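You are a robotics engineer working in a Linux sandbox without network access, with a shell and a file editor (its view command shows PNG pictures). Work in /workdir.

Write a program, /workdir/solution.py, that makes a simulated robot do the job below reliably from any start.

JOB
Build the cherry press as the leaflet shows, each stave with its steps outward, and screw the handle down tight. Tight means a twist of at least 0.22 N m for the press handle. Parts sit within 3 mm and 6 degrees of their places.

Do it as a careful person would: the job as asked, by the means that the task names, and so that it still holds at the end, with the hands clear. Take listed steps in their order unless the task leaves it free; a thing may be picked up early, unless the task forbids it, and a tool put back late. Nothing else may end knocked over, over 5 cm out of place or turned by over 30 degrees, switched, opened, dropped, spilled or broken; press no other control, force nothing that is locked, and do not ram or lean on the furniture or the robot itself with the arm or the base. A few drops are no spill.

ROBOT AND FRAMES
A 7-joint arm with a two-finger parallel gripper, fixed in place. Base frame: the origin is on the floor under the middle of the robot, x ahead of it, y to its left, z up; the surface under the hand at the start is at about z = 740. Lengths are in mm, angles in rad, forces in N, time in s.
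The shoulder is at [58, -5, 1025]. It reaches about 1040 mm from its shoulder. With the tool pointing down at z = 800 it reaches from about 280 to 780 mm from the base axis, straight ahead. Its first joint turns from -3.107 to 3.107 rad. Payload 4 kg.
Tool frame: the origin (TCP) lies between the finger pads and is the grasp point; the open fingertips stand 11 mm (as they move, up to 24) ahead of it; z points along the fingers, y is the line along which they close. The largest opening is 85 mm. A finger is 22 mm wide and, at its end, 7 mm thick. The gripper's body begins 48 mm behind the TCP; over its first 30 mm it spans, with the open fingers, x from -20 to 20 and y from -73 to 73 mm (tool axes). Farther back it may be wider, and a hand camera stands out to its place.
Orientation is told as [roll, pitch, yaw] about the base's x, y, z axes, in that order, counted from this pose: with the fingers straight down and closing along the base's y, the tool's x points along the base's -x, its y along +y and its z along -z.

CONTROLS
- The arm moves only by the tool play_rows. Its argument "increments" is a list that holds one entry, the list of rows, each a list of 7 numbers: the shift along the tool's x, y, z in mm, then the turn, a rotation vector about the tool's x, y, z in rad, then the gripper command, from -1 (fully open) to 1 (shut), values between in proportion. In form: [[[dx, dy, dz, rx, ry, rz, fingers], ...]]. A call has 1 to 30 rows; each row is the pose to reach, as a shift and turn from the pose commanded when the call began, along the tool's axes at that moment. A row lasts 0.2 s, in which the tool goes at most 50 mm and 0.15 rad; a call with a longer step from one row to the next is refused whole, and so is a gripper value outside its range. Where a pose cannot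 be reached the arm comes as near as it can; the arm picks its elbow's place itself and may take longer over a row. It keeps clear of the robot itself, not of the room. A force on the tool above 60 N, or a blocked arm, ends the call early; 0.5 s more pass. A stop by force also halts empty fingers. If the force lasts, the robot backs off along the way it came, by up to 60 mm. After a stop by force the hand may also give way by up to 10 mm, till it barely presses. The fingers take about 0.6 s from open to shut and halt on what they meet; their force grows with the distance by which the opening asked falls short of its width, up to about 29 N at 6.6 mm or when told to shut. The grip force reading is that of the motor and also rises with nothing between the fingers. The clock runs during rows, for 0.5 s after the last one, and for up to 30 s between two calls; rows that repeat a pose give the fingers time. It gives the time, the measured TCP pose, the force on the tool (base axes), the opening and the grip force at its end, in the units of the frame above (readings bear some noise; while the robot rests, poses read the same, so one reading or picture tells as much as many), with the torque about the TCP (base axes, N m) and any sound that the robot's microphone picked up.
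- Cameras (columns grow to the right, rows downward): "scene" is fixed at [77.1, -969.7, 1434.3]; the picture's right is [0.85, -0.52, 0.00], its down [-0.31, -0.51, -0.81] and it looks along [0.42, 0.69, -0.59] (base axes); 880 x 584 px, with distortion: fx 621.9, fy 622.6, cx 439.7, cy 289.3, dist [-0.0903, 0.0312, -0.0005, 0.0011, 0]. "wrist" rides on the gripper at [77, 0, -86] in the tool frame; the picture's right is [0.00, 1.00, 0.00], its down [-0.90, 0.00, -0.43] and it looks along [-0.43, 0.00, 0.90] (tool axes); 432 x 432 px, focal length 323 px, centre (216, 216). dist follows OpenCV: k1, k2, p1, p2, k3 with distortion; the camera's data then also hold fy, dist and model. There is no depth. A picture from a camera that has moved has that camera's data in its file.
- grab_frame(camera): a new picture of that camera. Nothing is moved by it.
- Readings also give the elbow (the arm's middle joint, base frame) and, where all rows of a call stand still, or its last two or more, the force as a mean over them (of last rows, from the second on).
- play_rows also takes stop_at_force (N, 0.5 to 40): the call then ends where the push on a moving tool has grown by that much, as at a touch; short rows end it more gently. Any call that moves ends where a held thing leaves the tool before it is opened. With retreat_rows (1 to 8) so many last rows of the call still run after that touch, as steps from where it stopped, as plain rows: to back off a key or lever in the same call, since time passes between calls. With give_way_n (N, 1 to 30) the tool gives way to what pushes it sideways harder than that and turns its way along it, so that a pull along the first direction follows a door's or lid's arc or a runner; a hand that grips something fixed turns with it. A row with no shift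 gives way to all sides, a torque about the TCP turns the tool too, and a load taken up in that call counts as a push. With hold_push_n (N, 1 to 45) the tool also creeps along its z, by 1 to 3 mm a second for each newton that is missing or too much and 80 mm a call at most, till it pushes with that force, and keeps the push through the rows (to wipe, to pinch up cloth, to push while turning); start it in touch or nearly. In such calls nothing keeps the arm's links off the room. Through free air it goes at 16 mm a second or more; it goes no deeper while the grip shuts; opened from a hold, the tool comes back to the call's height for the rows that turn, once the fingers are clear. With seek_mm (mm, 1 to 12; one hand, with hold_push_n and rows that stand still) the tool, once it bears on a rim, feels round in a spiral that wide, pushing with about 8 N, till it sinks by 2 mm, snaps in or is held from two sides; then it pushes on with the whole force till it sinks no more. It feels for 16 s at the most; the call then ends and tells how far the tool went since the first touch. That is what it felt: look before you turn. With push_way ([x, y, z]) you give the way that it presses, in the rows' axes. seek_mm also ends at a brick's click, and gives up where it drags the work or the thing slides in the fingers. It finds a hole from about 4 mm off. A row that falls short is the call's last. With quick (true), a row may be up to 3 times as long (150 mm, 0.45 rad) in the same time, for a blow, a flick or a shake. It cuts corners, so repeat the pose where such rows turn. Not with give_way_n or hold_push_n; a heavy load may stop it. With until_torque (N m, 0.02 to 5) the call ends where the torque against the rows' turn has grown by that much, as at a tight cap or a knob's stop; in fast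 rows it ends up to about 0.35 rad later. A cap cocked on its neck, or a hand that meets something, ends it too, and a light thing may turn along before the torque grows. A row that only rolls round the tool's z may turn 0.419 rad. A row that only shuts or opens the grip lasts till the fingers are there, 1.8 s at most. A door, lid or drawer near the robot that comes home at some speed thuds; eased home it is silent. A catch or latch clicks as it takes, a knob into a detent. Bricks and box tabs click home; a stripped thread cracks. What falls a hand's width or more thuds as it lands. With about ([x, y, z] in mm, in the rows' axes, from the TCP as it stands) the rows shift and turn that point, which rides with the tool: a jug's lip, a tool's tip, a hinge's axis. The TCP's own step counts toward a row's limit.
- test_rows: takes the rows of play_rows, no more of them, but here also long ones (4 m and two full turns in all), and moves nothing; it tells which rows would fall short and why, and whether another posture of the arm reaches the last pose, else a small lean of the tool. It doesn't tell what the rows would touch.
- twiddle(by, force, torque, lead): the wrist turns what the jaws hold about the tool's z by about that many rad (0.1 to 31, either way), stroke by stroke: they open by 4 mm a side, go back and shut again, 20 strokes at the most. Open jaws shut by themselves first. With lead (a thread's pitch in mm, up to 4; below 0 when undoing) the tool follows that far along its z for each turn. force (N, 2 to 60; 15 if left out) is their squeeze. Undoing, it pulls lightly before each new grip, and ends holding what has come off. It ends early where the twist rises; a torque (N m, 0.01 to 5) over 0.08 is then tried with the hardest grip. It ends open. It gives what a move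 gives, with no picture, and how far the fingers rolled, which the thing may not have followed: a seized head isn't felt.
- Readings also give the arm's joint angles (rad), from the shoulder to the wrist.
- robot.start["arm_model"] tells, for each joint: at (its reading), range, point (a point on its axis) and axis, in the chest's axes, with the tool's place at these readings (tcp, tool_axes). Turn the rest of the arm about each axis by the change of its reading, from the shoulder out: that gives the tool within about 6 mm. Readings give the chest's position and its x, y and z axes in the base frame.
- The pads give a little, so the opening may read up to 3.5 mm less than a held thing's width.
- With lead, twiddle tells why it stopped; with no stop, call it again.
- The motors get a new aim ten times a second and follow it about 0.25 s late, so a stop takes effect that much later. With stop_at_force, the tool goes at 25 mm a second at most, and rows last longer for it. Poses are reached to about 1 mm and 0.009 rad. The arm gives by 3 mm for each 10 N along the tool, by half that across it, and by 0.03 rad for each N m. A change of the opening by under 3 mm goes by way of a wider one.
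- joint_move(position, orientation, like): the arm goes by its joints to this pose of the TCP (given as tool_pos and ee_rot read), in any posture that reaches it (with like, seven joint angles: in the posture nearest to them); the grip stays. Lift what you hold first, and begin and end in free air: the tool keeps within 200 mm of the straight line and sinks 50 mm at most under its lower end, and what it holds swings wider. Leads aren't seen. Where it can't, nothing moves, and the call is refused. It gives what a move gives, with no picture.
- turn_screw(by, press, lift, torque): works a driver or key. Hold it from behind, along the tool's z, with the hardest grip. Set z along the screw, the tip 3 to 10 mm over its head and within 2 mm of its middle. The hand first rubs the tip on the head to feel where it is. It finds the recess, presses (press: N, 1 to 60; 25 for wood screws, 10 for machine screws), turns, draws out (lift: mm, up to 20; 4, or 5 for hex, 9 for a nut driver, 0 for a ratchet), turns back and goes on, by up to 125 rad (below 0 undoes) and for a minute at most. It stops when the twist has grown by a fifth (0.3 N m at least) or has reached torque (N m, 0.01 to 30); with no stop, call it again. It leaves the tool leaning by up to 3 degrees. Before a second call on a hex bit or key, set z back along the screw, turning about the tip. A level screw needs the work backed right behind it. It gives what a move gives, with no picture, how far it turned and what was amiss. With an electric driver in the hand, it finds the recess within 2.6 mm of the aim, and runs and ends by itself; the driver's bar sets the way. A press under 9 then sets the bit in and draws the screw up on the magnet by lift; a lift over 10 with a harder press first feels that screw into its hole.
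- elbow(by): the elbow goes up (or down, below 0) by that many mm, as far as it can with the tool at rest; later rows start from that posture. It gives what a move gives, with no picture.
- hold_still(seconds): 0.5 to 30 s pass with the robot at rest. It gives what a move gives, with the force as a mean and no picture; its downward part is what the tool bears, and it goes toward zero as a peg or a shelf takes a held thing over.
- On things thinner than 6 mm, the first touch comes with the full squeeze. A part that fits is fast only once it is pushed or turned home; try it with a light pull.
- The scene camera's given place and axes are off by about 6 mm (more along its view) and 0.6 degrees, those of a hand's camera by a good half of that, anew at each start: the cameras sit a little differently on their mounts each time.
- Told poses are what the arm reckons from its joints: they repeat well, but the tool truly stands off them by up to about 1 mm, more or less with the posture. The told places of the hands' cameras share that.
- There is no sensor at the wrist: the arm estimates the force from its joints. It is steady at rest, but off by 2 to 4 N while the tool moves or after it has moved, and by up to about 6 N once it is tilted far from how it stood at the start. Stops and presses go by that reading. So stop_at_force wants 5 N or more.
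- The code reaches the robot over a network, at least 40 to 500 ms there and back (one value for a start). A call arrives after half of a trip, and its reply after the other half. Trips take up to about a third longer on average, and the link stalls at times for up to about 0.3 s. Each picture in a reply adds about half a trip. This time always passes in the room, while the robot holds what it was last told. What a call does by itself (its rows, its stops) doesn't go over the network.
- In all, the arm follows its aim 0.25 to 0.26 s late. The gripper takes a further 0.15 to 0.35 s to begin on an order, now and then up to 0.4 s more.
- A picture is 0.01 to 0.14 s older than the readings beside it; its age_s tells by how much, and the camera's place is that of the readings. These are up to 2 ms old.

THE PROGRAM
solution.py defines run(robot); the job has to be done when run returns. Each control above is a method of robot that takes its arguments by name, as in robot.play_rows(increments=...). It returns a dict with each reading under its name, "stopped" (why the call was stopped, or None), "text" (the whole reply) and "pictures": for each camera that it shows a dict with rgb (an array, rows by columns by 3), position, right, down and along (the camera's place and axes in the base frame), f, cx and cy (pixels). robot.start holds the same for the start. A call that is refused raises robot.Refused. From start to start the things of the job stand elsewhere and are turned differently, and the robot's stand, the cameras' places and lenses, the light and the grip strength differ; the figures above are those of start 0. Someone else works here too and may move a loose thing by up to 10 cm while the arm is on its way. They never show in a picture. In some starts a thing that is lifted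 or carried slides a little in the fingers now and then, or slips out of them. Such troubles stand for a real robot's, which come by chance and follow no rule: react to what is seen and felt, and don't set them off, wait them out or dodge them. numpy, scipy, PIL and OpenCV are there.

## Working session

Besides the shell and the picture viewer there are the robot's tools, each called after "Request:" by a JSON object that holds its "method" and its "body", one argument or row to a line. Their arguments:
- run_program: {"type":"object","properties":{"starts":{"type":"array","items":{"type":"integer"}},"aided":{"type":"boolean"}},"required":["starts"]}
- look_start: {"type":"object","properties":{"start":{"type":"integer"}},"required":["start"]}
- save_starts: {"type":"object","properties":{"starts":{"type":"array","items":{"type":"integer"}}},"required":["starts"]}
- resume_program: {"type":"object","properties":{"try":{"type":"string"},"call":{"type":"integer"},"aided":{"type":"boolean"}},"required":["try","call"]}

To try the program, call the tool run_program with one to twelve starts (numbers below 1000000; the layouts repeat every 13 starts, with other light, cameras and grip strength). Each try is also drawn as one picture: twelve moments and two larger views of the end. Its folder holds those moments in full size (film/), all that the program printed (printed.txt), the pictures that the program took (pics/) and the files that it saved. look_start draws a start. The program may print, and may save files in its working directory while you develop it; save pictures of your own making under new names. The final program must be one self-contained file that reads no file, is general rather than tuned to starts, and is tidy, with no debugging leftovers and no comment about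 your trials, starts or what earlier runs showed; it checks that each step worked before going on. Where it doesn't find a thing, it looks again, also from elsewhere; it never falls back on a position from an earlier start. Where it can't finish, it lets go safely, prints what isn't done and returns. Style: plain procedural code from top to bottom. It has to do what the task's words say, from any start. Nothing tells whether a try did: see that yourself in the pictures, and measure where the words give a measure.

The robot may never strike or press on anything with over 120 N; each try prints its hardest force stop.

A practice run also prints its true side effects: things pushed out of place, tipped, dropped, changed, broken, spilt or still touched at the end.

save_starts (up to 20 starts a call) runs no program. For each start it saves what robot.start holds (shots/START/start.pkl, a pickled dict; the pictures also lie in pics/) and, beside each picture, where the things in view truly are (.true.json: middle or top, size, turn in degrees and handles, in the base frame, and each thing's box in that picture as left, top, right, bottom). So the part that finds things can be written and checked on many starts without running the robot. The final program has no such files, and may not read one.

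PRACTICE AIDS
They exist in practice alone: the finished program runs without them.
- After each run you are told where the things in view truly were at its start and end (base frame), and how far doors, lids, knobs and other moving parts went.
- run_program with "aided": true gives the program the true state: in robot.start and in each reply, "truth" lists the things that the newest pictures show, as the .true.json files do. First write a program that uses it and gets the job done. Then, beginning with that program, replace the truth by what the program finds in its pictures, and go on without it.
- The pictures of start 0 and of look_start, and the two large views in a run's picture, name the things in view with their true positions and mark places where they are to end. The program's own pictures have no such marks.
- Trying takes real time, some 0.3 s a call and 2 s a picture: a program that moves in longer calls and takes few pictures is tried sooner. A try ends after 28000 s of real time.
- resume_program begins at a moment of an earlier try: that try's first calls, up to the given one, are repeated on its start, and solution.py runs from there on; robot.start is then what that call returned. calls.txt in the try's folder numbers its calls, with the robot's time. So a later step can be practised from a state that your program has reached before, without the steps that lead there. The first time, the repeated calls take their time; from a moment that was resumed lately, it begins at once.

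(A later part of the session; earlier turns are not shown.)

```bash
cd /workdir && wc -l src/*.py && cat src/10_geometry.py src/20_models.py
```

```text
   96 src/10_geometry.py
  230 src/20_models.py
  199 src/30_fitting.py
  105 src/40_arm.py
  185 src/50_paths.py
  271 src/60_finding.py
  137 src/65_knowing.py
  281 src/70_grasps.py
   81 src/75_pushes.py
  189 src/80_skills.py
   96 src/90_main.py
 1870 total
"""Builds the cherry press as its leaflet shows and screws the handle down tight.

Every part is found by fitting a solid model of it to the edges in the hand camera's pictures.
Grasps and paths are searched for with a model of the arm and hand. A stave is picked up by its
width, stood in the rack, taken again by its top and pushed into the pan. Parts that lie badly are
first laid down at a better place. Poses are 4 x 4 matrices, lengths mm, angles rad.
"""
import functools
import itertools

import cv2
import numpy as np
from scipy import ndimage
from scipy.spatial import ConvexHull, cKDTree
from scipy.spatial.transform import Rotation

PI = np.pi
DEG = PI / 180
TABLE = 740.0

S = {}  # what is known of the robot and the table right now


# ---------------------------------------------------------------- poses

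def shift(x=0.0, y=0.0, z=0.0):
    T = np.eye(4)
    T[:3, 3] = x, y, z
    return T


def turn(x=0.0, y=0.0, z=0.0):
    """The pose that turns by this rotation vector."""
    T = np.eye(4)
    T[:3, :3] = cv2.Rodrigues(np.array([x, y, z], float))[0]
    return T


def frame(x, y, z, origin=(0, 0, 0)):
    T = np.eye(4)
    T[:3] = np.array([x, y, z, origin], float).T
    return T


def inverse(T):
    M = np.eye(4)
    M[:3, :3] = T[:3, :3].T
    M[:3, 3] = -T[:3, 3] @ T[:3, :3]
    return M


def apply(T, points):
    return np.asarray(points) @ T[:3, :3].T + T[:3, 3]


def length(v):
    return np.linalg.norm(v, axis=-1)


def unit(v):
    return np.asarray(v) / np.maximum(length(v), 1e-9)[..., None]


def wrap(angle):
    return (angle + PI) % (2 * PI) - PI


def rotation_vector(T):
    return Rotation.from_matrix(T[:3, :3]).as_rotvec()


def heading(v):
    return np.arctan2(v[1], v[0])


def tilt_of(T):
    return np.arccos(np.clip(T[2, 2], -1, 1))


def difference(A, B):
    """Distance and angle between two poses."""
    cosine = (np.sum(A[:3, :3] * B[:3, :3]) - 1) / 2
    return length(A[:3, 3] - B[:3, 3]), np.arccos(np.clip(cosine, -1, 1))


def between(A, B, count):
    """So many even steps from A to B, without A."""
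    D = inverse(A) @ B
    w = rotation_vector(D)
    return [A @ shift(*D[:3, 3] * k / count) @ turn(*w * k / count) for k in range(1, count + 1)]


def about(point, T):
    """The turn T, taken about a point."""
    return shift(*point) @ T @ shift(*-np.asarray(point))


# ---------------------------------------------------------------- solid models

GREEN, OAK, WALNUT, RED = (130, 150, 118), (152, 106, 60), (88, 58, 48), (128, 40, 38)
PALE, BLACK, STEEL, BRASS = (172, 165, 155), (45, 46, 44), (135, 138, 135), (175, 140, 50)
LIGHT_RED = (165, 70, 65)
BASKET = 48.0  # from the spindle's axis to the back of a stave
SPINDLE_TOP = 208.0
RACK_SLOTS = list(itertools.product((-55, 55), (-75, -25, 25, 75)))


def box(x0, x1, y0, y1, z0, z1):
    return np.array(list(itertools.product((x0, x1), (y0, y1), (z0, z1))), float)


def lathe(profile, sides=32):
    """Corners of a round body with this (radius, height) outline."""
    a = np.arange(sides) * 2 * PI / sides
    return np.vstack([np.c_[r * np.cos(a), r * np.sin(a), np.full(sides, z)] for r, z in profile])


def cylinder(radius, z0, z1, sides=32):
    return lathe([(radius, z0), (radius, z1)], sides)


def piece(colour, solid, *holes):
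    return colour, [solid, *holes]


def stave_section(thickness, z):
    x = np.linspace(-17, 17, 7)
    front = np.sqrt((BASKET + thickness) ** 2 - x ** 2) - BASKET
    return np.c_[np.r_[x, -17, 17], np.r_[front, 0, 0], np.full(9, z)]


def stave_shape():
    """x runs across it, y from its flat back to its steps, z from the tenon's tip to its top."""
    tenon = np.vstack([box(-12, 12, 4, 14, 3, 11), box(-10, 10, 6, 12, 0, 5)])
    levels = [[(18, 11), (18, 31)], [(14, 31), (14, 76)], [(10, 76), (10, 102.5), (7.5, 107)]]
    return [piece(OAK, tenon)] + [piece(OAK, np.vstack([stave_section(*s) for s in level])) for level in levels]


def pan_shape():
    """The origin is on the table under the spindle; the spout points along -y."""
    gutter = box(-10.6, 10.6, -121, -80, 50, 67)
    pieces = [piece(RED, lathe([(89.2, 43), (94, 66)], 48), lathe([(85.1, 50), (89, 66)], 48), gutter),
              piece(RED, box(-14, 14, -121, -86, 45.5, 64), gutter),
              piece(STEEL, lathe([(5.9, 50), (5.9, 205), (4.4, SPINDLE_TOP)], 20))]
    for k in range(8):
        T = turn(z=k * PI / 4) @ shift(y=57)
        pieces.append(piece(LIGHT_RED, apply(T, box(-16.1, 16.1, -8.8, 8.8, 50, 61.8)),
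                            apply(T, box(-12.5, 12.5, -5.55, 5.55, 50, 61.8))))
    for k in (1, 3, 5, 7):
        T = turn(z=k * PI / 4)
        pieces.append(piece(BLACK, apply(T @ shift(y=98), cylinder(14.5, 0, 5, 16))))
        pieces.append(piece(RED, apply(T, np.vstack([box(-8, 8, 89, 106, 4, 5), box(-8, 8, 66, 85, 43, 44)]))))
    return pieces


def rack_shape():
    slots = [box(-12.7, 12.7, -5.7, 5.7, 6, 17.8) + (x, y, 0) for x, y in RACK_SLOTS]
    return [piece(PALE, box(-85, 85, -105, 105, 0, 17.8), *slots)]


def hoop_shape(colour, radius):
    lugs = [piece(colour, box(radius - 1, radius + 24, -3.4, 3.4, 0, 15.6) * (side, 1, 1)) for side in (-1, 1)]
    return [piece(colour, cylinder(radius, 0, 16, 64), cylinder(radius - 3.3, 0, 16, 64))] + lugs


def plunger_shape():
    return [piece(OAK, cylinder(46, 0, 16, 48), cylinder(6.5, 0, 16, 20)),
            piece(OAK, cylinder(19, 16, 100), cylinder(6.5, 16, 100, 20))]


def handle_shape():
    bar = shift(z=24.3) @ turn(y=PI / 2)
    ball = lathe([(8 * np.sin(a), 8 * np.cos(a)) for a in np.linspace(0.2, PI - 0.2, 9)], 18)
    pieces = [piece(RED, cylinder(15, 0, 32), cylinder(6.2, 0, 32, 20))]
    for side in (-1, 1):
        pieces.append(piece(RED, apply(bar, cylinder(4.8, side * 14, side * 50, 18))))
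        pieces.append(piece(RED, ball + (side * 56, 0, 24.3)))
    return pieces


SHAPES = {"stave": stave_shape, "pan": pan_shape, "rack": rack_shape, "plunger": plunger_shape,
          "handle": handle_shape,
          "wide hoop": lambda: hoop_shape(BLACK, 66.5),
          "narrow hoop": lambda: hoop_shape(STEEL, 62.5),
          "block": lambda: [piece(WALNUT, box(-42, 42, -18, 18, 0, 16), cylinder(7, 0, 16, 20))],
          "collar": lambda: [piece(BRASS, cylinder(17, 0, 12), cylinder(7.5, 0, 12, 20))]}
SHINY = ("narrow hoop", "collar")


def fingertip(opening):
    """How far the fingertips stand ahead of the TCP."""
    return np.sqrt(57.5 ** 2 - (opening / 2 - 5.5) ** 2) - 33


def finger_bodies(opening):
    """Pad, finger, inner link and outer links on the tool's +y side."""
    half, tip = opening / 2, fingertip(opening)
    swing = 0.8 * (1 - opening / 85) - 0.13
    y, z = 30.6 + 31.8 * np.cos(swing), -83.5 + 31.8 * np.sin(swing)
    inner, outer = box(-1, 1, half + 2, half + 14, tip - 50, tip - 38), box(-1, 1, half + 20, half + 31, tip - 56, tip - 46)
    knuckle = np.vstack([inner, outer]) * (14, 1, 1)
    return [box(-11, 11, half, half + 7.5, tip - 37.5, tip),
            np.vstack([box(-8, 8, half + 5, half + 11, tip - 40, tip - 18), knuckle]),
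            np.vstack([inner * (20, 1, 1), box(-20, 20, 7, 21, -85, -71)]),
            np.vstack([knuckle, box(-14, 14, 8, 38, -90, -76), box(-14, 14, y - 9, y + 10, z - 8, z + 10)])]


def finger_shape(opening):
    """Both fingers, a little too large, for telling what they hide."""
    return [piece(BLACK, (body[:, None] + box(-1, 1, -0.6, 1, -1, 1)).reshape(-1, 3) * (1, side, 1))
            for body in finger_bodies(opening) for side in (-1, 1)]


def hand_shape(opening):
    """The fingers on the +y side, and the palm, wrist and cameras with some room around them."""
    rest = [box(-22, 22, -44, 44, -95, -63), lathe([(40, -84), (50, -105), (52, -330)], 12),
            np.vstack([box(56, 108, -20, 20, -120, -74), box(35, 70, -20, 20, -150, -120)]),
            box(30, 88, -54, 54, -182, -128), box(-64, -30, -24, 24, -142, -82)]
    return [piece(BLACK, body) for body in finger_bodies(opening) + rest]


def convex(points):
    """Planes of a convex body, and its edges with the normals of the faces on both sides."""
    hull = ConvexHull(points)
    planes, face = np.unique(hull.equations.round(5) + 0.0, axis=0, return_inverse=True)
    edges = []
    for i, (corners, neighbours) in enumerate(zip(hull.simplices, hull.neighbors)):
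        for k, j in enumerate(neighbours):
            if face[i] < face[j]:
                edges.append([points[corners[k - 1]], points[corners[k - 2]],
                              planes[face[i], :3], planes[face[j], :3]])
    return planes, np.array(edges)


def build(pieces, spacing=2.5):
    """A model: convex bodies with convex holes, and points along all of their edges."""
    planes, solids, holes, colours, edges, corners = [], [], [], [], [], []
    for colour, bodies in pieces:
        solids.append(len(planes))
        colours.append(colour)
        corners.append(bodies[0])
        for k, body in enumerate(bodies):
            faces, lines = convex(body)
            if k:
                holes.append((solids[-1], len(planes)))
                faces[:, 3] -= 0.02
                lines = lines[np.sum(lines[:, 2] * lines[:, 3], 1) < 0.92]
                lines[:, 3] = -lines[:, 2]
            planes.append(faces)
            edges.extend(lines)
    marks = []
    for a, b, left, right in edges:
        count = max(1, round(length(b - a) / spacing))
        marks += [[*a + (b - a) * (k + 0.5) / count, *(b - a) / count, *left, *right] for k in range(count)]
    marks, every = np.array(marks), np.vstack(corners)
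    middle = (every.min(0) + every.max(0)) / 2
    return dict(planes=np.vstack(planes).astype(np.float32), first=np.cumsum([0] + [len(p) for p in planes[:-1]]),
                solids=np.array(solids), holes=holes, colours=np.array(colours, float), corners=corners,
                marks=marks[:, :3], along=marks[:, 3:6], left=marks[:, 6:9], right=marks[:, 9:],
                hull=every[ConvexHull(every).vertices], middle=middle, radius=length(every - middle).max())


@functools.cache
def model_of(kind):
    return build(SHAPES[kind](), 4.0 if kind in ("pan", "rack") else 2.5)


@functools.cache
def finger_model(opening):
    return build(finger_shape(opening), 50.0)


@functools.cache
def hand_model(opening):
    return build(hand_shape(opening), 50.0)


@functools.cache
def skin_of(kind):
    """Points all over a part's surface."""
    model = model_of(kind)
    low, high = model["hull"].min(0), model["hull"].max(0)
    step = 6.0 if kind in ("pan", "rack") else 4.0
    grid = np.stack(np.meshgrid(*[np.linspace(a, b, int((b - a) / step) + 2) for a, b in zip(low, high)]), -1)
    points = np.vstack([grid.reshape(-1, 3), model["marks"]])
    depth = np.concatenate([distance_to(model, part) for part in np.array_split(points, 20)])
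    points = points[(depth < 0.1) & (depth > -0.6 * step)]
    return points[np.unique((points / (step / 2)).round(), axis=0, return_index=True)[1]]


def thing(kind, pose):
    return dict(kind=kind, pose=pose, model=model_of(kind))


def middle_of(item):
    return apply(item["pose"], item["model"]["middle"])


def cast(item, origin, rays):
    """For rays from one origin: the multiple of each at which it meets the thing, the normal and the colour there."""
    model, T = item["model"], item["pose"]
    normals = model["planes"][:, :3]
    slope = normals @ (rays @ T[:3, :3]).astype(np.float32).T
    slope[np.abs(slope) < 1e-7] = 1e-7
    at = (-(normals @ apply(inverse(T), origin) + model["planes"][:, 3])).astype(np.float32)[:, None] / slope
    falling = slope < 0
    enter = np.array([part.max(0) for part in np.split(np.where(falling, at, -np.inf), model["first"][1:])])
    leave = np.array([part.min(0) for part in np.split(np.where(falling, np.inf, at), model["first"][1:])])
    for solid, hole in model["holes"]:
        inside = (enter[hole] <= enter[solid]) & (enter[solid] < leave[hole])
        enter[solid, inside] = leave[hole, inside]
    enter = np.where((enter < leave) & (enter > 0), enter, np.inf)[model["solids"]]
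    reach = enter.min(0)
    face = (at == reach).argmax(0)
    facing = -np.sign(slope[face, np.arange(len(rays))])
    return reach, (normals[face] * facing[:, None]) @ T[:3, :3].T, model["colours"][enter.argmin(0)]


def distance_to(model, points):
    """Distance of points from a model's surface, below zero inside; too small off its corners."""
    heights = model["planes"][:, :3] @ np.asarray(points, np.float32).T + model["planes"][:, 3:]
    body = np.array([part.max(0) for part in np.split(heights, model["first"][1:])])
    for solid, hole in model["holes"]:
        body[solid] = np.maximum(body[solid], -body[hole])
    return body[model["solids"]].min(0)
```

```bash
cd /workdir && cat src/40_arm.py src/50_paths.py
```

```text
# ---------------------------------------------------------------- the arm

JOINT_LOW = np.array([-2.6, -0.9, 0.16, -2.7, 0.28, -2.97])  # joints 1, 2, 4, 5, 6, 7; joint 3 stays at zero
JOINT_HIGH = np.array([2.6, 1.75, 2.42, 2.7, 1.97, 2.97])
DOWN = frame((-1, 0, 0), (0, 1, 0), (0, 0, -1))


def learn_arm(start):
    points = np.array(start["arm_model"]["point"] + [start["arm_model"]["tcp"]]) + start["chest position"]
    S["shoulder"] = np.r_[points[0, :2], points[1, 2]]
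    S["links"] = length(points[[3, 5, 7]] - points[[1, 3, 5]])


def joints_for(T, slack=0.0):
    """The posture with the elbow up that reaches a tool pose, or None."""
    upper, fore, hand = S["links"]
    wrist = T[:3, 3] - hand * T[:3, 2] - S["shoulder"]
    cosine = (wrist @ wrist - upper ** 2 - fore ** 2) / (2 * upper * fore)
    if abs(cosine) >= 1 or np.hypot(*wrist[:2]) < 170 - 200 * slack:
        return None
    elbow, base = np.arccos(cosine), heading(wrist)
    lift = np.arctan2(np.hypot(*wrist[:2]), wrist[2]) - np.arctan2(fore * np.sin(elbow), upper + fore * cosine)
    M = (turn(z=base) @ turn(y=lift + elbow))[:3, :3].T @ T[:3, :3]
    q = np.array([base, lift, elbow, -heading(M[:, 2]), np.arccos(np.clip(M[2, 2], -1, 1)), heading(M[2])])
    return q if np.all((q > JOINT_LOW - slack) & (q < JOINT_HIGH + slack)) else None


def pose_for(q):
    """Tool pose, elbow and wrist for a posture."""
    upper, fore, hand = S["links"]
    elbow = shift(*S["shoulder"]) @ turn(z=q[0]) @ turn(y=q[1]) @ shift(z=upper)
    wrist = elbow @ turn(y=q[2]) @ shift(z=fore)
    return wrist @ turn(z=-q[3]) @ turn(y=q[4]) @ turn(z=PI - q[5]) @ shift(z=hand), elbow[:3, 3], wrist[:3, 3]


def strain(q):
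    """Grows as a posture nears the end of a joint."""
    return np.sum(np.maximum(0, 1 - np.minimum(q - JOINT_LOW, JOINT_HIGH - q) / 0.3) ** 2)


def joints_now():
    return np.delete(S["reply"]["joint angles"], 2)


def note(reply):
    T = shift(*reply["tool_pos"])
    T[:3, :3] = Rotation.from_euler("xyz", reply["ee_rot"]).as_matrix()
    S.update(reply=reply, tool=T @ DOWN, opening=reply["grip_width"])
    return reply


def play(poses, **options):
    """Takes the tool through poses, one to a row. Tells whether it got to the end unhindered."""
    for first in range(0, len(poses), 30):
        steps = [inverse(S["aim"]) @ T for T in poses[first:first + 30]]
        rows = [[*map(float, D[:3, 3]), *map(float, rotation_vector(D)), S["fingers"]] for D in steps]
        reply = note(S["robot"].play_rows(increments=[rows], **options))
        S["aim"] = poses[first + len(rows) - 1]
        gap, angle = difference(S["tool"], S["aim"])
        if reply["stopped"] or gap > 3 + 0.6 * length(reply["force"]) or angle > 0.03 + 0.05 * length(reply["moment"]):
            S["aim"] = S["tool"]
            return False
    return True


def paced(poses, speed=1.0):
    """Rows along a fine chain of poses, starting and ending gently."""
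    effort = [max(gap / 43, angle / 0.118, 1e-6) for gap, angle in map(difference, poses, poses[1:])]
    done = np.r_[0, np.cumsum(effort)] / speed
    for count in itertools.count(1):
        steps = np.minimum(1, 0.35 * np.minimum(np.arange(count) + 1, count - np.arange(count)))
        if steps.sum() >= done[-1]:
            break
    rows = []
    for place in np.interp(np.cumsum(steps) / steps.sum() * done[-1], done, np.arange(len(poses))):
        k = min(int(place), len(poses) - 2)
        D = inverse(poses[k]) @ poses[k + 1]
        rows.append(poses[k] @ shift(*D[:3, 3] * (place - k)) @ turn(*rotation_vector(D) * (place - k)))
    return rows


def glide(T, speed=1.0, **options):
    """A straight move of the tool."""
    return play(paced([S["aim"], T], speed), **options)


def aim_fingers(opening):
    S["fingers"] = float(np.clip(1 - opening / 42.5, -1, 1))


def set_fingers(opening):
    aim_fingers(opening)
    play([S["aim"]] * 2)


def snapshot():
    view = make_view(S["robot"].grab_frame(camera="wrist")["pictures"]["wrist"], S["opening"])
    S["tool"] = view["pose"]
    return view


def scene_view():
    return make_view(S["robot"].grab_frame(camera="scene")["pictures"]["scene"])


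# ---------------------------------------------------------------- keeping clear

def cloud_without(*left_out):
    """Points on everything that stands on the table, but for some things."""
    skins = [apply(item["pose"], skin_of(item["kind"])) for item in things_without(*left_out)]
    return np.vstack([S["clutter"]] + skins)


def things_without(*left_out):
    return [item for item in S["things"] if all(item is not other for other in left_out)]


def gap_to(model, local, far):
    """Least distance of a model from points in its own axes; no more than far."""
    near = local[np.all((local > model["hull"].min(0) - far) & (local < model["hull"].max(0) + far), 1)]
    return min(far, distance_to(model, near).min()) if len(near) else far


def lowest(model, T):
    """Height of a model's lowest point over the table."""
    return (model["hull"] @ T[2, :3]).min() + T[2, 3] - TABLE


def hand_gap(T, opening, cloud, far=25.0):
    local = apply(inverse(T), cloud)
    local[:, 1] = np.abs(local[:, 1])
    return gap_to(hand_model(round(opening)), local, far)


def hand_height(T, opening):
    model = hand_model(round(opening))
    return min(lowest(model, T), lowest(model, T @ np.diag([1, -1, 1, 1])))


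def arm_gap(q, cloud):
    """Least distance of the forearm from the table and from what stands high on it."""
    _, elbow, wrist = pose_for(q)
    high = cloud[cloud[:, 2] > min(elbow[2], wrist[2]) - 90] - wrist
    share = np.clip(high @ (elbow - wrist) / S["links"][1] ** 2, 0, 1)
    return min(length(high - share[:, None] * (elbow - wrist)).min(initial=999), wrist[2] - TABLE) - 65


def clearance(q, cloud):
    """Least distance of the arm, the hand and what it holds from everything else, up to 25 mm."""
    T = pose_for(q)[0]
    gaps = [hand_gap(T, S["opening"], cloud), hand_height(T, S["opening"]), arm_gap(q, cloud)]
    if S["held"]:
        model, pose = S["held"]["model"], T @ S["in hand"]
        gaps += [gap_to(model, apply(inverse(pose), cloud), 25.0), lowest(model, pose)]
    return min(gaps)


def inside_table(points):
    """How far points are inside the table's outline."""
    return -(np.asarray(points)[..., :2] @ S["outline"][:, :2].T + S["outline"][:, 2]).max(-1)


def raised(q, height):
    """A posture that holds the tool so much higher, drawn in or pushed out as far as that takes."""
    T = pose_for(q)[0]
    for inward in (0, 40, 80, -60, 130, 200, -120, 280):
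        higher = joints_for(shift(-inward * np.cos(q[0]), -inward * np.sin(q[0]), height) @ T, 0.04)
        if higher is not None and np.abs(higher - q).max() < 1.8:
            return higher
    return q - [0, height / 600, 0, 0, 0, 0]


def chain(corners):
    """Close postures along straight lines between some."""
    legs = [np.linspace(a, b, int(np.abs(b - a) @ [35, 35, 28, 16, 18, 8] / 1.5) + 2)[1:]
            for a, b in zip(corners, corners[1:])]
    return np.vstack([corners[0]] + legs)


def route_cost(postures):
    """Short routes are best, and those that carry a part low, over the table and not over the press."""
    tools = [pose_for(q)[0] for q in postures[::3]]
    cost = float(len(postures))
    if S["held"]:
        places = np.array([apply(T @ S["in hand"], S["held"]["model"]["middle"]) for T in tools])
        cost += 20 * np.sum(inside_table(places) < 40) + np.sum(places[:, 2] - TABLE) / 150
        cost += 8 * np.sum(length(places[:, :2] - S["pan"]["pose"][:2, 3]) < 120)
    return cost


def route_is_clear(postures, cloud):
    ends = [min(20, 0.8 * clearance(q, cloud) - 1, clearance(q, cloud) - 1) for q in postures[[0, -1]]]
    for k in sorted(range(len(postures)), key=lambda k: k % 5):
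        needed = min(ends[0] if k < 6 else 20, ends[1] if k >= len(postures) - 6 else 20)
        if clearance(postures[k], cloud) < needed:
            return False
    return True


def find_route(start, goal):
    cloud = cloud_without()
    heights = (0, 50, 110, 190, 290)
    ups = [[raised(start, h)] if h else [] for h in heights]
    downs = [[raised(goal, h)] if h else [] for h in heights]
    routes = [[start, *up, *down, goal] for up in ups for down in downs]
    if S["held"]:
        for up, down in zip(ups[:4], downs[:4]):
            a, b = (up or [start])[0], (down or [goal])[0]
            for outward, height in ((0, 0), (90, 0), (0, 60)):
                half = pose_for((a + b) / 2)[0]
                half[:3, 3] = (pose_for(a)[0][:3, 3] + pose_for(b)[0][:3, 3]) / 2
                middle = joints_for(shift(*outward * unit(half[:2, 3]), height) @ half)
                if middle is not None:
                    routes.append([start, *up, middle, *down, goal])
    for postures in sorted(map(chain, routes), key=route_cost):
        if route_is_clear(postures, cloud):
            return postures
    return None


def swing_to(T, q):
    """Goes to a pose by the joints, with the elbow up."""
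    angles = Rotation.from_matrix((T @ DOWN)[:3, :3]).as_euler("xyz")
    try:
        note(S["robot"].joint_move(position=T[:3, 3].tolist(), orientation=angles.tolist(),
                                   like=np.insert(q, 2, 0).tolist()))
    except S["robot"].Refused:
        return False
    arrived = not S["reply"]["stopped"] and difference(S["tool"], T)[0] < 3
    S["aim"] = T if arrived else S["tool"]
    return arrived


def posture_now():
    q = joints_for(S["tool"], 0.5)
    if q is None:
        return joints_now()
    return joints_now() + wrap(q - joints_now())


def travel(T):
    """Takes the tool to a pose by a clear route. Tells whether it got there."""
    goal = joints_for(T, 0.05)
    postures = None if goal is None else find_route(posture_now(), goal)
    if postures is None:
        return False
    arrived = play(paced([pose_for(q)[0] for q in postures], 0.8 if S["held"] else 1.0))
    S["aim"] = between(S["aim"], S["tool"], 3)[0]
    if not S["reply"]["stopped"] and abs(S["reply"]["joint angles"][2]) > 0.35 and joints_for(S["tool"]) is not None:
        swing_to(S["aim"], posture_now())
    return arrived


# ---------------------------------------------------------------- choosing views

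def share_in_sight(points, eye, others):
    return np.mean(trace(others, eye, points - eye)[0] > 0.98)


def look_at(points, distance, slant, earlier=(), ignore=(), twist=0.0):
    """Takes a picture of some points from about that distance and that slant, unlike the earlier views.

    With twist, the hand is also to be turned unlike in those. Gives None where no view is to be had.
    """
    points = np.atleast_2d(points)
    target, here, options = points.mean(0), posture_now(), []
    old_ways = [unit(camera_of(view)[:3, 3] - target) for view in earlier]
    others = [item for item in things_without(*ignore) if apply(item["pose"], item["model"]["hull"])[:, 2].max() > 795]
    to_tool = turn(x=-0.08) @ inverse(S["mount"])
    for lean, side in [(0, 0)] + list(itertools.product((14, 27, 40, 52), range(0, 360, 30))):
        way = turn(-lean * DEG * np.sin(side * DEG), lean * DEG * np.cos(side * DEG))
        cost = abs(lean - slant) / 22 + sum(6 * max(0, 1 - length(way[:3, 2] - old) / 0.6) for old in old_ways)
        cost += 8 * (1 - share_in_sight(points, target + distance * way[:3, 2], others))
        for extra, roll in itertools.product((0, 50, 110, 200), range(0, 360, 30)):
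            T = shift(*target) @ way @ shift(z=distance + extra) @ turn(z=roll * DEG) @ DOWN @ to_tool
            q = joints_for(T)
            if q is not None:
                alike = sum(max(0, 1 - difference(T, view["pose"])[1] / 1.5) for view in earlier) if twist else 0
                options.append((cost + extra / 45 + strain(q) + 0.5 * length(q - here) + twist * alike, T, q))
    cloud, tries = cloud_without(), 0
    for _, T, q in sorted(options, key=lambda option: option[0]):
        if clearance(q, cloud) >= 25 and hand_height(T, S["opening"]) > 60:
            if travel(T):
                return snapshot()
            tries += 1
            if tries == 3:
                break
    return None
```

```bash
cd /workdir && cat src/30_fitting.py src/65_knowing.py
```

```text
# ---------------------------------------------------------------- fitting models to pictures

TOLD_MOUNT = frame((0, 1, 0), (-0.9026, 0, -0.4305), (-0.4305, 0, 0.9026), (77, 0, -86.1))
OPPONENT = np.array([[0.33, 0.33, 0.33], [1, -1, 0], [0.3, 0.3, -0.6]], np.float32)


def make_view(picture, opening=None):
    """A picture, its colours balanced on the table top. With an opening, it is the hand camera's."""
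    rgb = picture["rgb"].astype(np.float32)
    few = rgb[::4, ::4].reshape(-1, 3)
    r, g, b = few.T
    green = few[(g * g > 1.22 * r * b) & (g > 0.92 * r) & (b > 0.58 * g) & (g > 60)]
    key = "scene gain" if opening is None else "hand gain"
    if len(green) > 400:
        S[key] = np.array(GREEN, np.float32) / np.median(green, axis=0)
    rgb *= S.get(key, 1)
    camera = frame(picture["right"], picture["down"], picture["along"], picture["position"])
    camera[:3, :3] = Rotation.from_matrix(camera[:3, :3]).as_matrix()
    return dict(rgb=rgb, tones=cv2.GaussianBlur(rgb @ OPPONENT.T, (0, 0), 0.6), opening=opening,
                pose=camera if opening is None else camera @ inverse(TOLD_MOUNT), dist=picture.get("dist"),
                focal=np.array([picture["f"], picture.get("fy", picture["f"])]),
                centre=np.array([picture["cx"], picture["cy"]]) - 0.5)


def camera_of(view):
    return view["pose"] @ S["scene mount" if view["opening"] is None else "mount"]


def project(view, points):
    """Pixels of points, and whether they are in the picture."""
    local = apply(inverse(camera_of(view)), points)
    xy = local[..., :2] / np.maximum(local[..., 2:], 1.0)
    square = np.sum(xy ** 2, -1, keepdims=True)
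    if view["dist"] is not None:
        k1, k2, p1, p2, k3 = view["dist"]
        radial = 1 + square * (k1 + square * (k2 + square * k3))
        xy = xy * (radial + 2 * (xy @ [p2, p1])[..., None]) + square * [p2, p1]
    pixels = xy * view["focal"] + view["centre"]
    size = np.array(view["rgb"].shape[1::-1])
    return pixels, (local[..., 2] > 20) & (square[..., 0] < 2) & np.all((pixels > 2) & (pixels < size - 3), -1)


def sample(image, pixels):
    """An image's values at a two-dimensional array of pixels."""
    return cv2.remap(image, np.clip(pixels, -9, 2000).astype(np.float32), None, cv2.INTER_LINEAR,
                     borderMode=cv2.BORDER_REPLICATE)


def fingers_in(view):
    if view["opening"] is None:
        return []
    return [dict(kind="hand", pose=view["pose"], model=finger_model(round(view["opening"])))]


def trace(items, origin, rays):
    """What rays meet first: how far along, which of the things (-1 for none), and the colour to be expected."""
    reach, owner = np.full(len(rays), np.inf), np.full(len(rays), -1)
    colour = np.tile(np.array(GREEN) * 0.85, (len(rays), 1))
    ways = unit(rays)
    for k, item in enumerate(items):
        toward = middle_of(item) - origin
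        near = np.flatnonzero(toward @ toward - (ways @ toward) ** 2 < item["model"]["radius"] ** 2)
        if len(near):
            at, normal, paint = cast(item, origin, rays[near])
            closer = at < reach[near]
            near = near[closer]
            reach[near], owner[near] = at[closer], k
            colour[near] = paint[closer] * np.clip(0.45 + 0.55 * normal[closer, 2:], 0.25, 1)
    return reach, owner, colour


def visible_edges(item, view, others):
    """The edge points of a thing that should show in a view, with the change of tone across each."""
    model, T, camera = item["model"], item["pose"], camera_of(view)
    eye = camera[:3, 3]
    sight = apply(inverse(T), eye) - model["marks"]
    left, right = np.sum(sight * model["left"], 1) > 0, np.sum(sight * model["right"], 1) > 0
    sharp = np.sum(model["left"] * model["right"], 1) < 0.92
    points = apply(T, model["marks"])
    index = np.flatnonzero(((left != right) | (sharp & left)) & project(view, points)[1])
    if len(index) < 4:
        return None
    rays = points[index] - eye
    depth = rays @ camera[:3, 2]
    aside = unit(np.cross(rays, model["along"][index] @ T[:3, :3].T)) * (depth / view["focal"][0])[:, None]
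    items = [item] + [other for other in others if other is not item] + fingers_in(view)
    reach, owner, colour = (np.split(a, 3) for a in trace(items, eye, np.vstack([rays, rays + aside, rays - aside])))
    change = (colour[1] - colour[2]) @ OPPONENT.T
    keep = (reach[0] > 1 - 0.8 / depth) & (length(change) > 9) & ((owner[1] == 0) | (owner[2] == 0))
    for k in (1, 2):
        keep &= (owner[k] == 0) | (reach[k] > 1 - 1.5 / depth)
    if keep.sum() < 4:
        return None
    return dict(index=index[keep], change=change[keep], outline=(owner[1] != owner[2])[keep])


def match_edges(item, view, edges, span):
    """Looks across each edge point, so many pixels far, for the like edge in the picture."""
    model, T = item["model"], item["pose"]
    points = apply(T, model["marks"][edges["index"]])
    pixels = project(view, points)[0]
    along = project(view, points + model["along"][edges["index"]] @ T[:3, :3].T)[0] - pixels
    tangent = unit(along)
    normal = np.c_[-tangent[:, 1], tangent[:, 0]]
    step = 0.5 if span < 5 else 1.0
    offsets = np.arange(-np.ceil(span / step) - 2, np.ceil(span / step) + 3) * step
    line = pixels[:, None] + offsets[:, None] * normal[:, None]
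    tones = sum(sample(view["tones"], line + k * tangent[:, None]) for k in (-1.3, 0, 1.3)) / 3
    slope = (tones[:, 2:] - tones[:, :-2]) / (2 * step) * (140 / (tones[:, 1:-1, :1] + 40))
    if item["kind"] in SHINY:
        strength = length(slope)
    else:
        strength = np.maximum(np.einsum("nkc,nc->nk", slope, unit(edges["change"])), 0.15 * length(slope))
    before, here, after = strength[:, :-2], strength[:, 1:-1], strength[:, 2:]
    offsets = offsets[2:-2]
    merit = np.where((here >= before) & (here > after), here * np.exp(-0.7 * (offsets / span) ** 2), 0)
    best = np.arange(len(points)), merit.argmax(1)
    bend = np.minimum(before[best] + after[best] - 2 * here[best], -1e-6)
    miss = offsets[best[1]] + step * np.clip(0.5 * (before[best] - after[best]) / bend, -0.5, 0.5)
    wanted = np.clip(0.12 * length(edges["change"]), 3, 7)
    found = np.clip((here[best] - 1.2) / wanted, 0, 1) * (merit[best] > 0)
    weight = np.minimum(length(along), 6) / 4 * np.clip(length(edges["change"]) / 35, 0, 1)
    return dict(points=points, pixels=pixels, normal=normal, miss=miss, found=found, weight=weight)


def edge_equations(item, view, match, span):
    """Weighted linear equations for a small move of the thing (base axes) and of the camera (its own axes)."""
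    camera = camera_of(view)
    local = apply(inverse(camera), match["points"])
    pull = match["normal"] * view["focal"] / local[:, 2:]
    pull = np.c_[pull, -np.sum(pull * local[:, :2], 1) / local[:, 2]]
    world = pull @ camera[:3, :3].T
    rows = np.c_[world, np.cross(match["points"] - middle_of(item), world), -pull, -np.cross(local, pull)]
    scale = max(0.5, span / 3)
    weight = match["weight"] * match["found"] / (1 + (match["miss"] / scale) ** 2) ** 2 / scale ** 2
    return rows.T @ (rows * weight[:, None]), rows.T @ (weight * match["miss"])


def table_equations(item):
    """Equations that keep a thing from sinking into the table."""
    points = apply(item["pose"], item["model"]["hull"])
    points = points[points[:, 2] < TABLE - 0.3]
    rows = np.c_[points * 0 + [0, 0, 1], np.cross(points - middle_of(item), [0, 0, 1])]
    weight = 30 / max(1, len(points))
    return weight * rows.T @ rows, weight * rows.T @ (TABLE - 0.3 - points[:, 2])


def leeway(shifts, turns, axes=None):
    """How firmly a pose is believed: from the likely errors along and about some axes (else the base's)."""
    R = np.kron(np.eye(2), np.eye(3) if axes is None else axes[:3, :3])
    return R @ np.diag(1 / np.r_[shifts, turns] ** 2) @ R.T


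FLAT = leeway((30, 30, 0.05), (1e-4, 1e-4, 0.5))
FREE = leeway((15, 15, 8), (0.2, 0.2, 0.3))
FIXED = leeway((1e-3, 1e-3, 1e-3), (1e-5, 1e-5, 1e-5))


def fit(items, views, spans, firmness=FLAT, others=(), calibrate=None):
    """Moves things, and the camera mount named by calibrate, until their edges lie on those in the views."""
    size = 6 * len(items) + 6
    prior = np.kron(np.eye(len(items) + 1), firmness)
    prior[-6:, -6:] = leeway((4, 4, 4), (0.01, 0.01, 0.01)) * (1 if calibrate else 1e12)
    moved = np.zeros(size)
    scene = list(items) + [other for other in others if all(other is not item for item in items)]
    for span in spans:
        pairs = [(k, view, visible_edges(item, view, scene)) for k, item in enumerate(items) for view in views]
        for _ in range(3):
            A, b = prior.copy(), -prior @ moved
            for k, view, edges in pairs:
                if edges is not None:
                    square, side = edge_equations(items[k], view, match_edges(items[k], view, edges, span), span)
                    own = np.r_[6 * k:6 * k + 6, size - 6:size]
                    A[np.ix_(own, own)] += square
                    b[own] += side
            for k, item in enumerate(items):
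                square, side = table_equations(item)
                A[6 * k:6 * k + 6, 6 * k:6 * k + 6] += square
                b[6 * k:6 * k + 6] += side
            change = np.linalg.solve(A, b)
            moved += change
            for item, step in zip(items, change.reshape(-1, 6)):
                item["pose"] = shift(*step[:3]) @ about(middle_of(item), turn(*step[3:])) @ item["pose"]
            if calibrate:
                S[calibrate] = S[calibrate] @ shift(*change[-6:-3]) @ turn(*change[-3:])


def support(item, views, others=()):
    """How much of a thing's edges is found in the views just where it should be, and how much should show."""
    seen = due = 0.0
    for view in views:
        edges = visible_edges(item, view, others)
        if edges is not None:
            match = match_edges(item, view, edges, 2.5)
            seen += np.sum(match["weight"] * match["found"] * np.exp(-(match["miss"] / 1.5) ** 2))
            due += match["weight"].sum()
    return seen, due


# ---------------------------------------------------------------- keeping track of the table

def begin(robot):
    S.clear()
    S.update(robot=robot, mount=TOLD_MOUNT, fingers=-1.0, held=None, things=[], clutter=np.zeros((0, 3)))
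    S["scene mount"] = np.eye(4)
    note(robot.start)
    S["aim"] = S["tool"]
    learn_arm(robot.start)
    glide(shift(z=max(5, 1120 - S["tool"][2, 3])) @ S["tool"])
    for height in (45, 0, 100):
        T = shift(z=height) @ survey_pose(heading(S["tool"][:2, 3] - S["shoulder"][:2]), False)
        if swing_to(T, joints_for(T)):
            break


def built():
    return [item for item in S["things"] if "seat" in item]


def loose(kind=None):
    return [item for item in S["things"] if "seat" not in item and item["kind"] in ([kind] if kind else KIT)]


def forget(item):
    S["things"] = things_without(item)


def set_pose(item, pose):
    """Notes a thing's new pose; what is built in goes along with the pan."""
    item["pose"] = pose
    for part in built():
        part["pose"] = S["pan"]["pose"] @ part["seat"]


def landmarks(item):
    """A few points spread over a thing."""
    skin = skin_of(item["kind"])
    points = apply(item["pose"], skin[::len(skin) // 25])
    return points - points.mean(0) + middle_of(item)


def calibrate(views):
    """Finds the hand camera's true mount from views of the pan with the hand turned every way."""
    ring = apply(S["pan"]["pose"], cylinder(70, 60, 80, 8))
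    close = []
    for slant in (27, 27, 14, 40, 27):
        view = look_at(ring, 270, slant, close, [S["pan"]], twist=6)
        close += [view] if view else []
    sure = [item for item in S["things"] if item["edges"] > 0.7 and abs(lowest(item["model"], item["pose"])) < 0.2]
    sure = [S["pan"]] + [item for item in sure if item["kind"] in ("rack", "wide hoop", "block", "plunger")]
    fit(sure, close + views, (5, 3, 2, 2), FLAT, S["things"], "mount")


def take_stock(offset=0.0):
    """Surveys the table and finds all that is not built in yet. Tells whether the pan and rack were found."""
    set_fingers(85)
    scene, *views = survey(offset)
    first = "rack" not in S
    if first:
        map_table([scene] + views)
        S["things"] = []
        for kind in ("pan", "rack"):
            item = find(kind, views, S["table middle"], S["table half"], S["things"])
            if item is None:
                return False
            S[kind] = item
            S["things"].append(item)
            fit(S["things"], views, (8, 6, 4, 3, 2), calibrate="mount")
            judge(item, views, S["things"])
    S["things"] = things_without(*loose())
    missing = list(KIT)
    for item in built():
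        missing.remove(item["kind"])
    for kind in missing:
        item = find(kind, views, S["table middle"], S["table half"], S["things"])
        S["things"] += [item] if item else []
    if first:
        fit(S["things"], [scene], (12, 8, 5, 3), FIXED, calibrate="scene mount")
    map_clutter([scene] + views)
    if first:
        calibrate(views)
    return True


def inspect(item):
    """Looks closely at a loose part and those around it. Gives the part as it is now, or None if it is gone."""
    kind, place, views = item["kind"], middle_of(item), []
    for slant in (20, 35, 35):
        view = look_at(landmarks(item), 140 + 1.3 * item["model"]["radius"], slant, views, [item])
        views += [view] if view else []
        if len(views) < 2:
            continue
        others = things_without(item)
        fresh = bed_down(best_fit(kind, [item["pose"]], views, others, FREE), views, others)
        if fresh["edges"] < GOOD[kind]:
            again = find(kind, views, place, 130, others)
            fresh = again if again and again["edges"] > fresh["edges"] else fresh
        if fresh["edges"] < 0.42 or fresh["colour"] < 0.3:
            forget(item)
            return None
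        moved = length(middle_of(fresh) - middle_of(item))
        item.update(fresh)
        if fresh["edges"] >= GOOD[kind] and moved < 25:
            break
    if len(views) >= 2:
        review_neighbours(item, views)
        look_for_strays(views, middle_of(item), 110)
    return item


def review_neighbours(item, views):
    """Brings the places of the loose parts that these views show up to date."""
    for other in loose():
        shown = [view for view in views if project(view, landmarks(other))[1].all()]
        if other is item or len(shown) < 2 or support(other, shown, S["things"])[1] < 60:
            continue
        rest = things_without(other)
        fresh = best_fit(other["kind"], [other["pose"]], shown, rest, FREE)
        if fresh["edges"] < 0.5:
            other["edges"] = fresh["edges"]
            fresh = find(other["kind"], views, middle_of(other), 130, rest)
        if fresh and fresh["edges"] > 0.6:
            other.update(bed_down(fresh, shown, rest))


def look_for_strays(views, centre, half):
    """Looks in some views for the parts that are missing or in doubt."""
    for kind in dict.fromkeys(KIT):
        weakest = min(loose(kind), key=lambda item: item["edges"], default=None)
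        missing = sum(item["kind"] == kind for item in S["things"]) < KIT.count(kind)
        if missing or weakest and weakest["edges"] < 0.55:
            stray = find(kind, views, centre, half, S["things"])
            if stray and stray["edges"] > 0.6:
                S["things"] = things_without(None if missing else weakest) + [stray]
```

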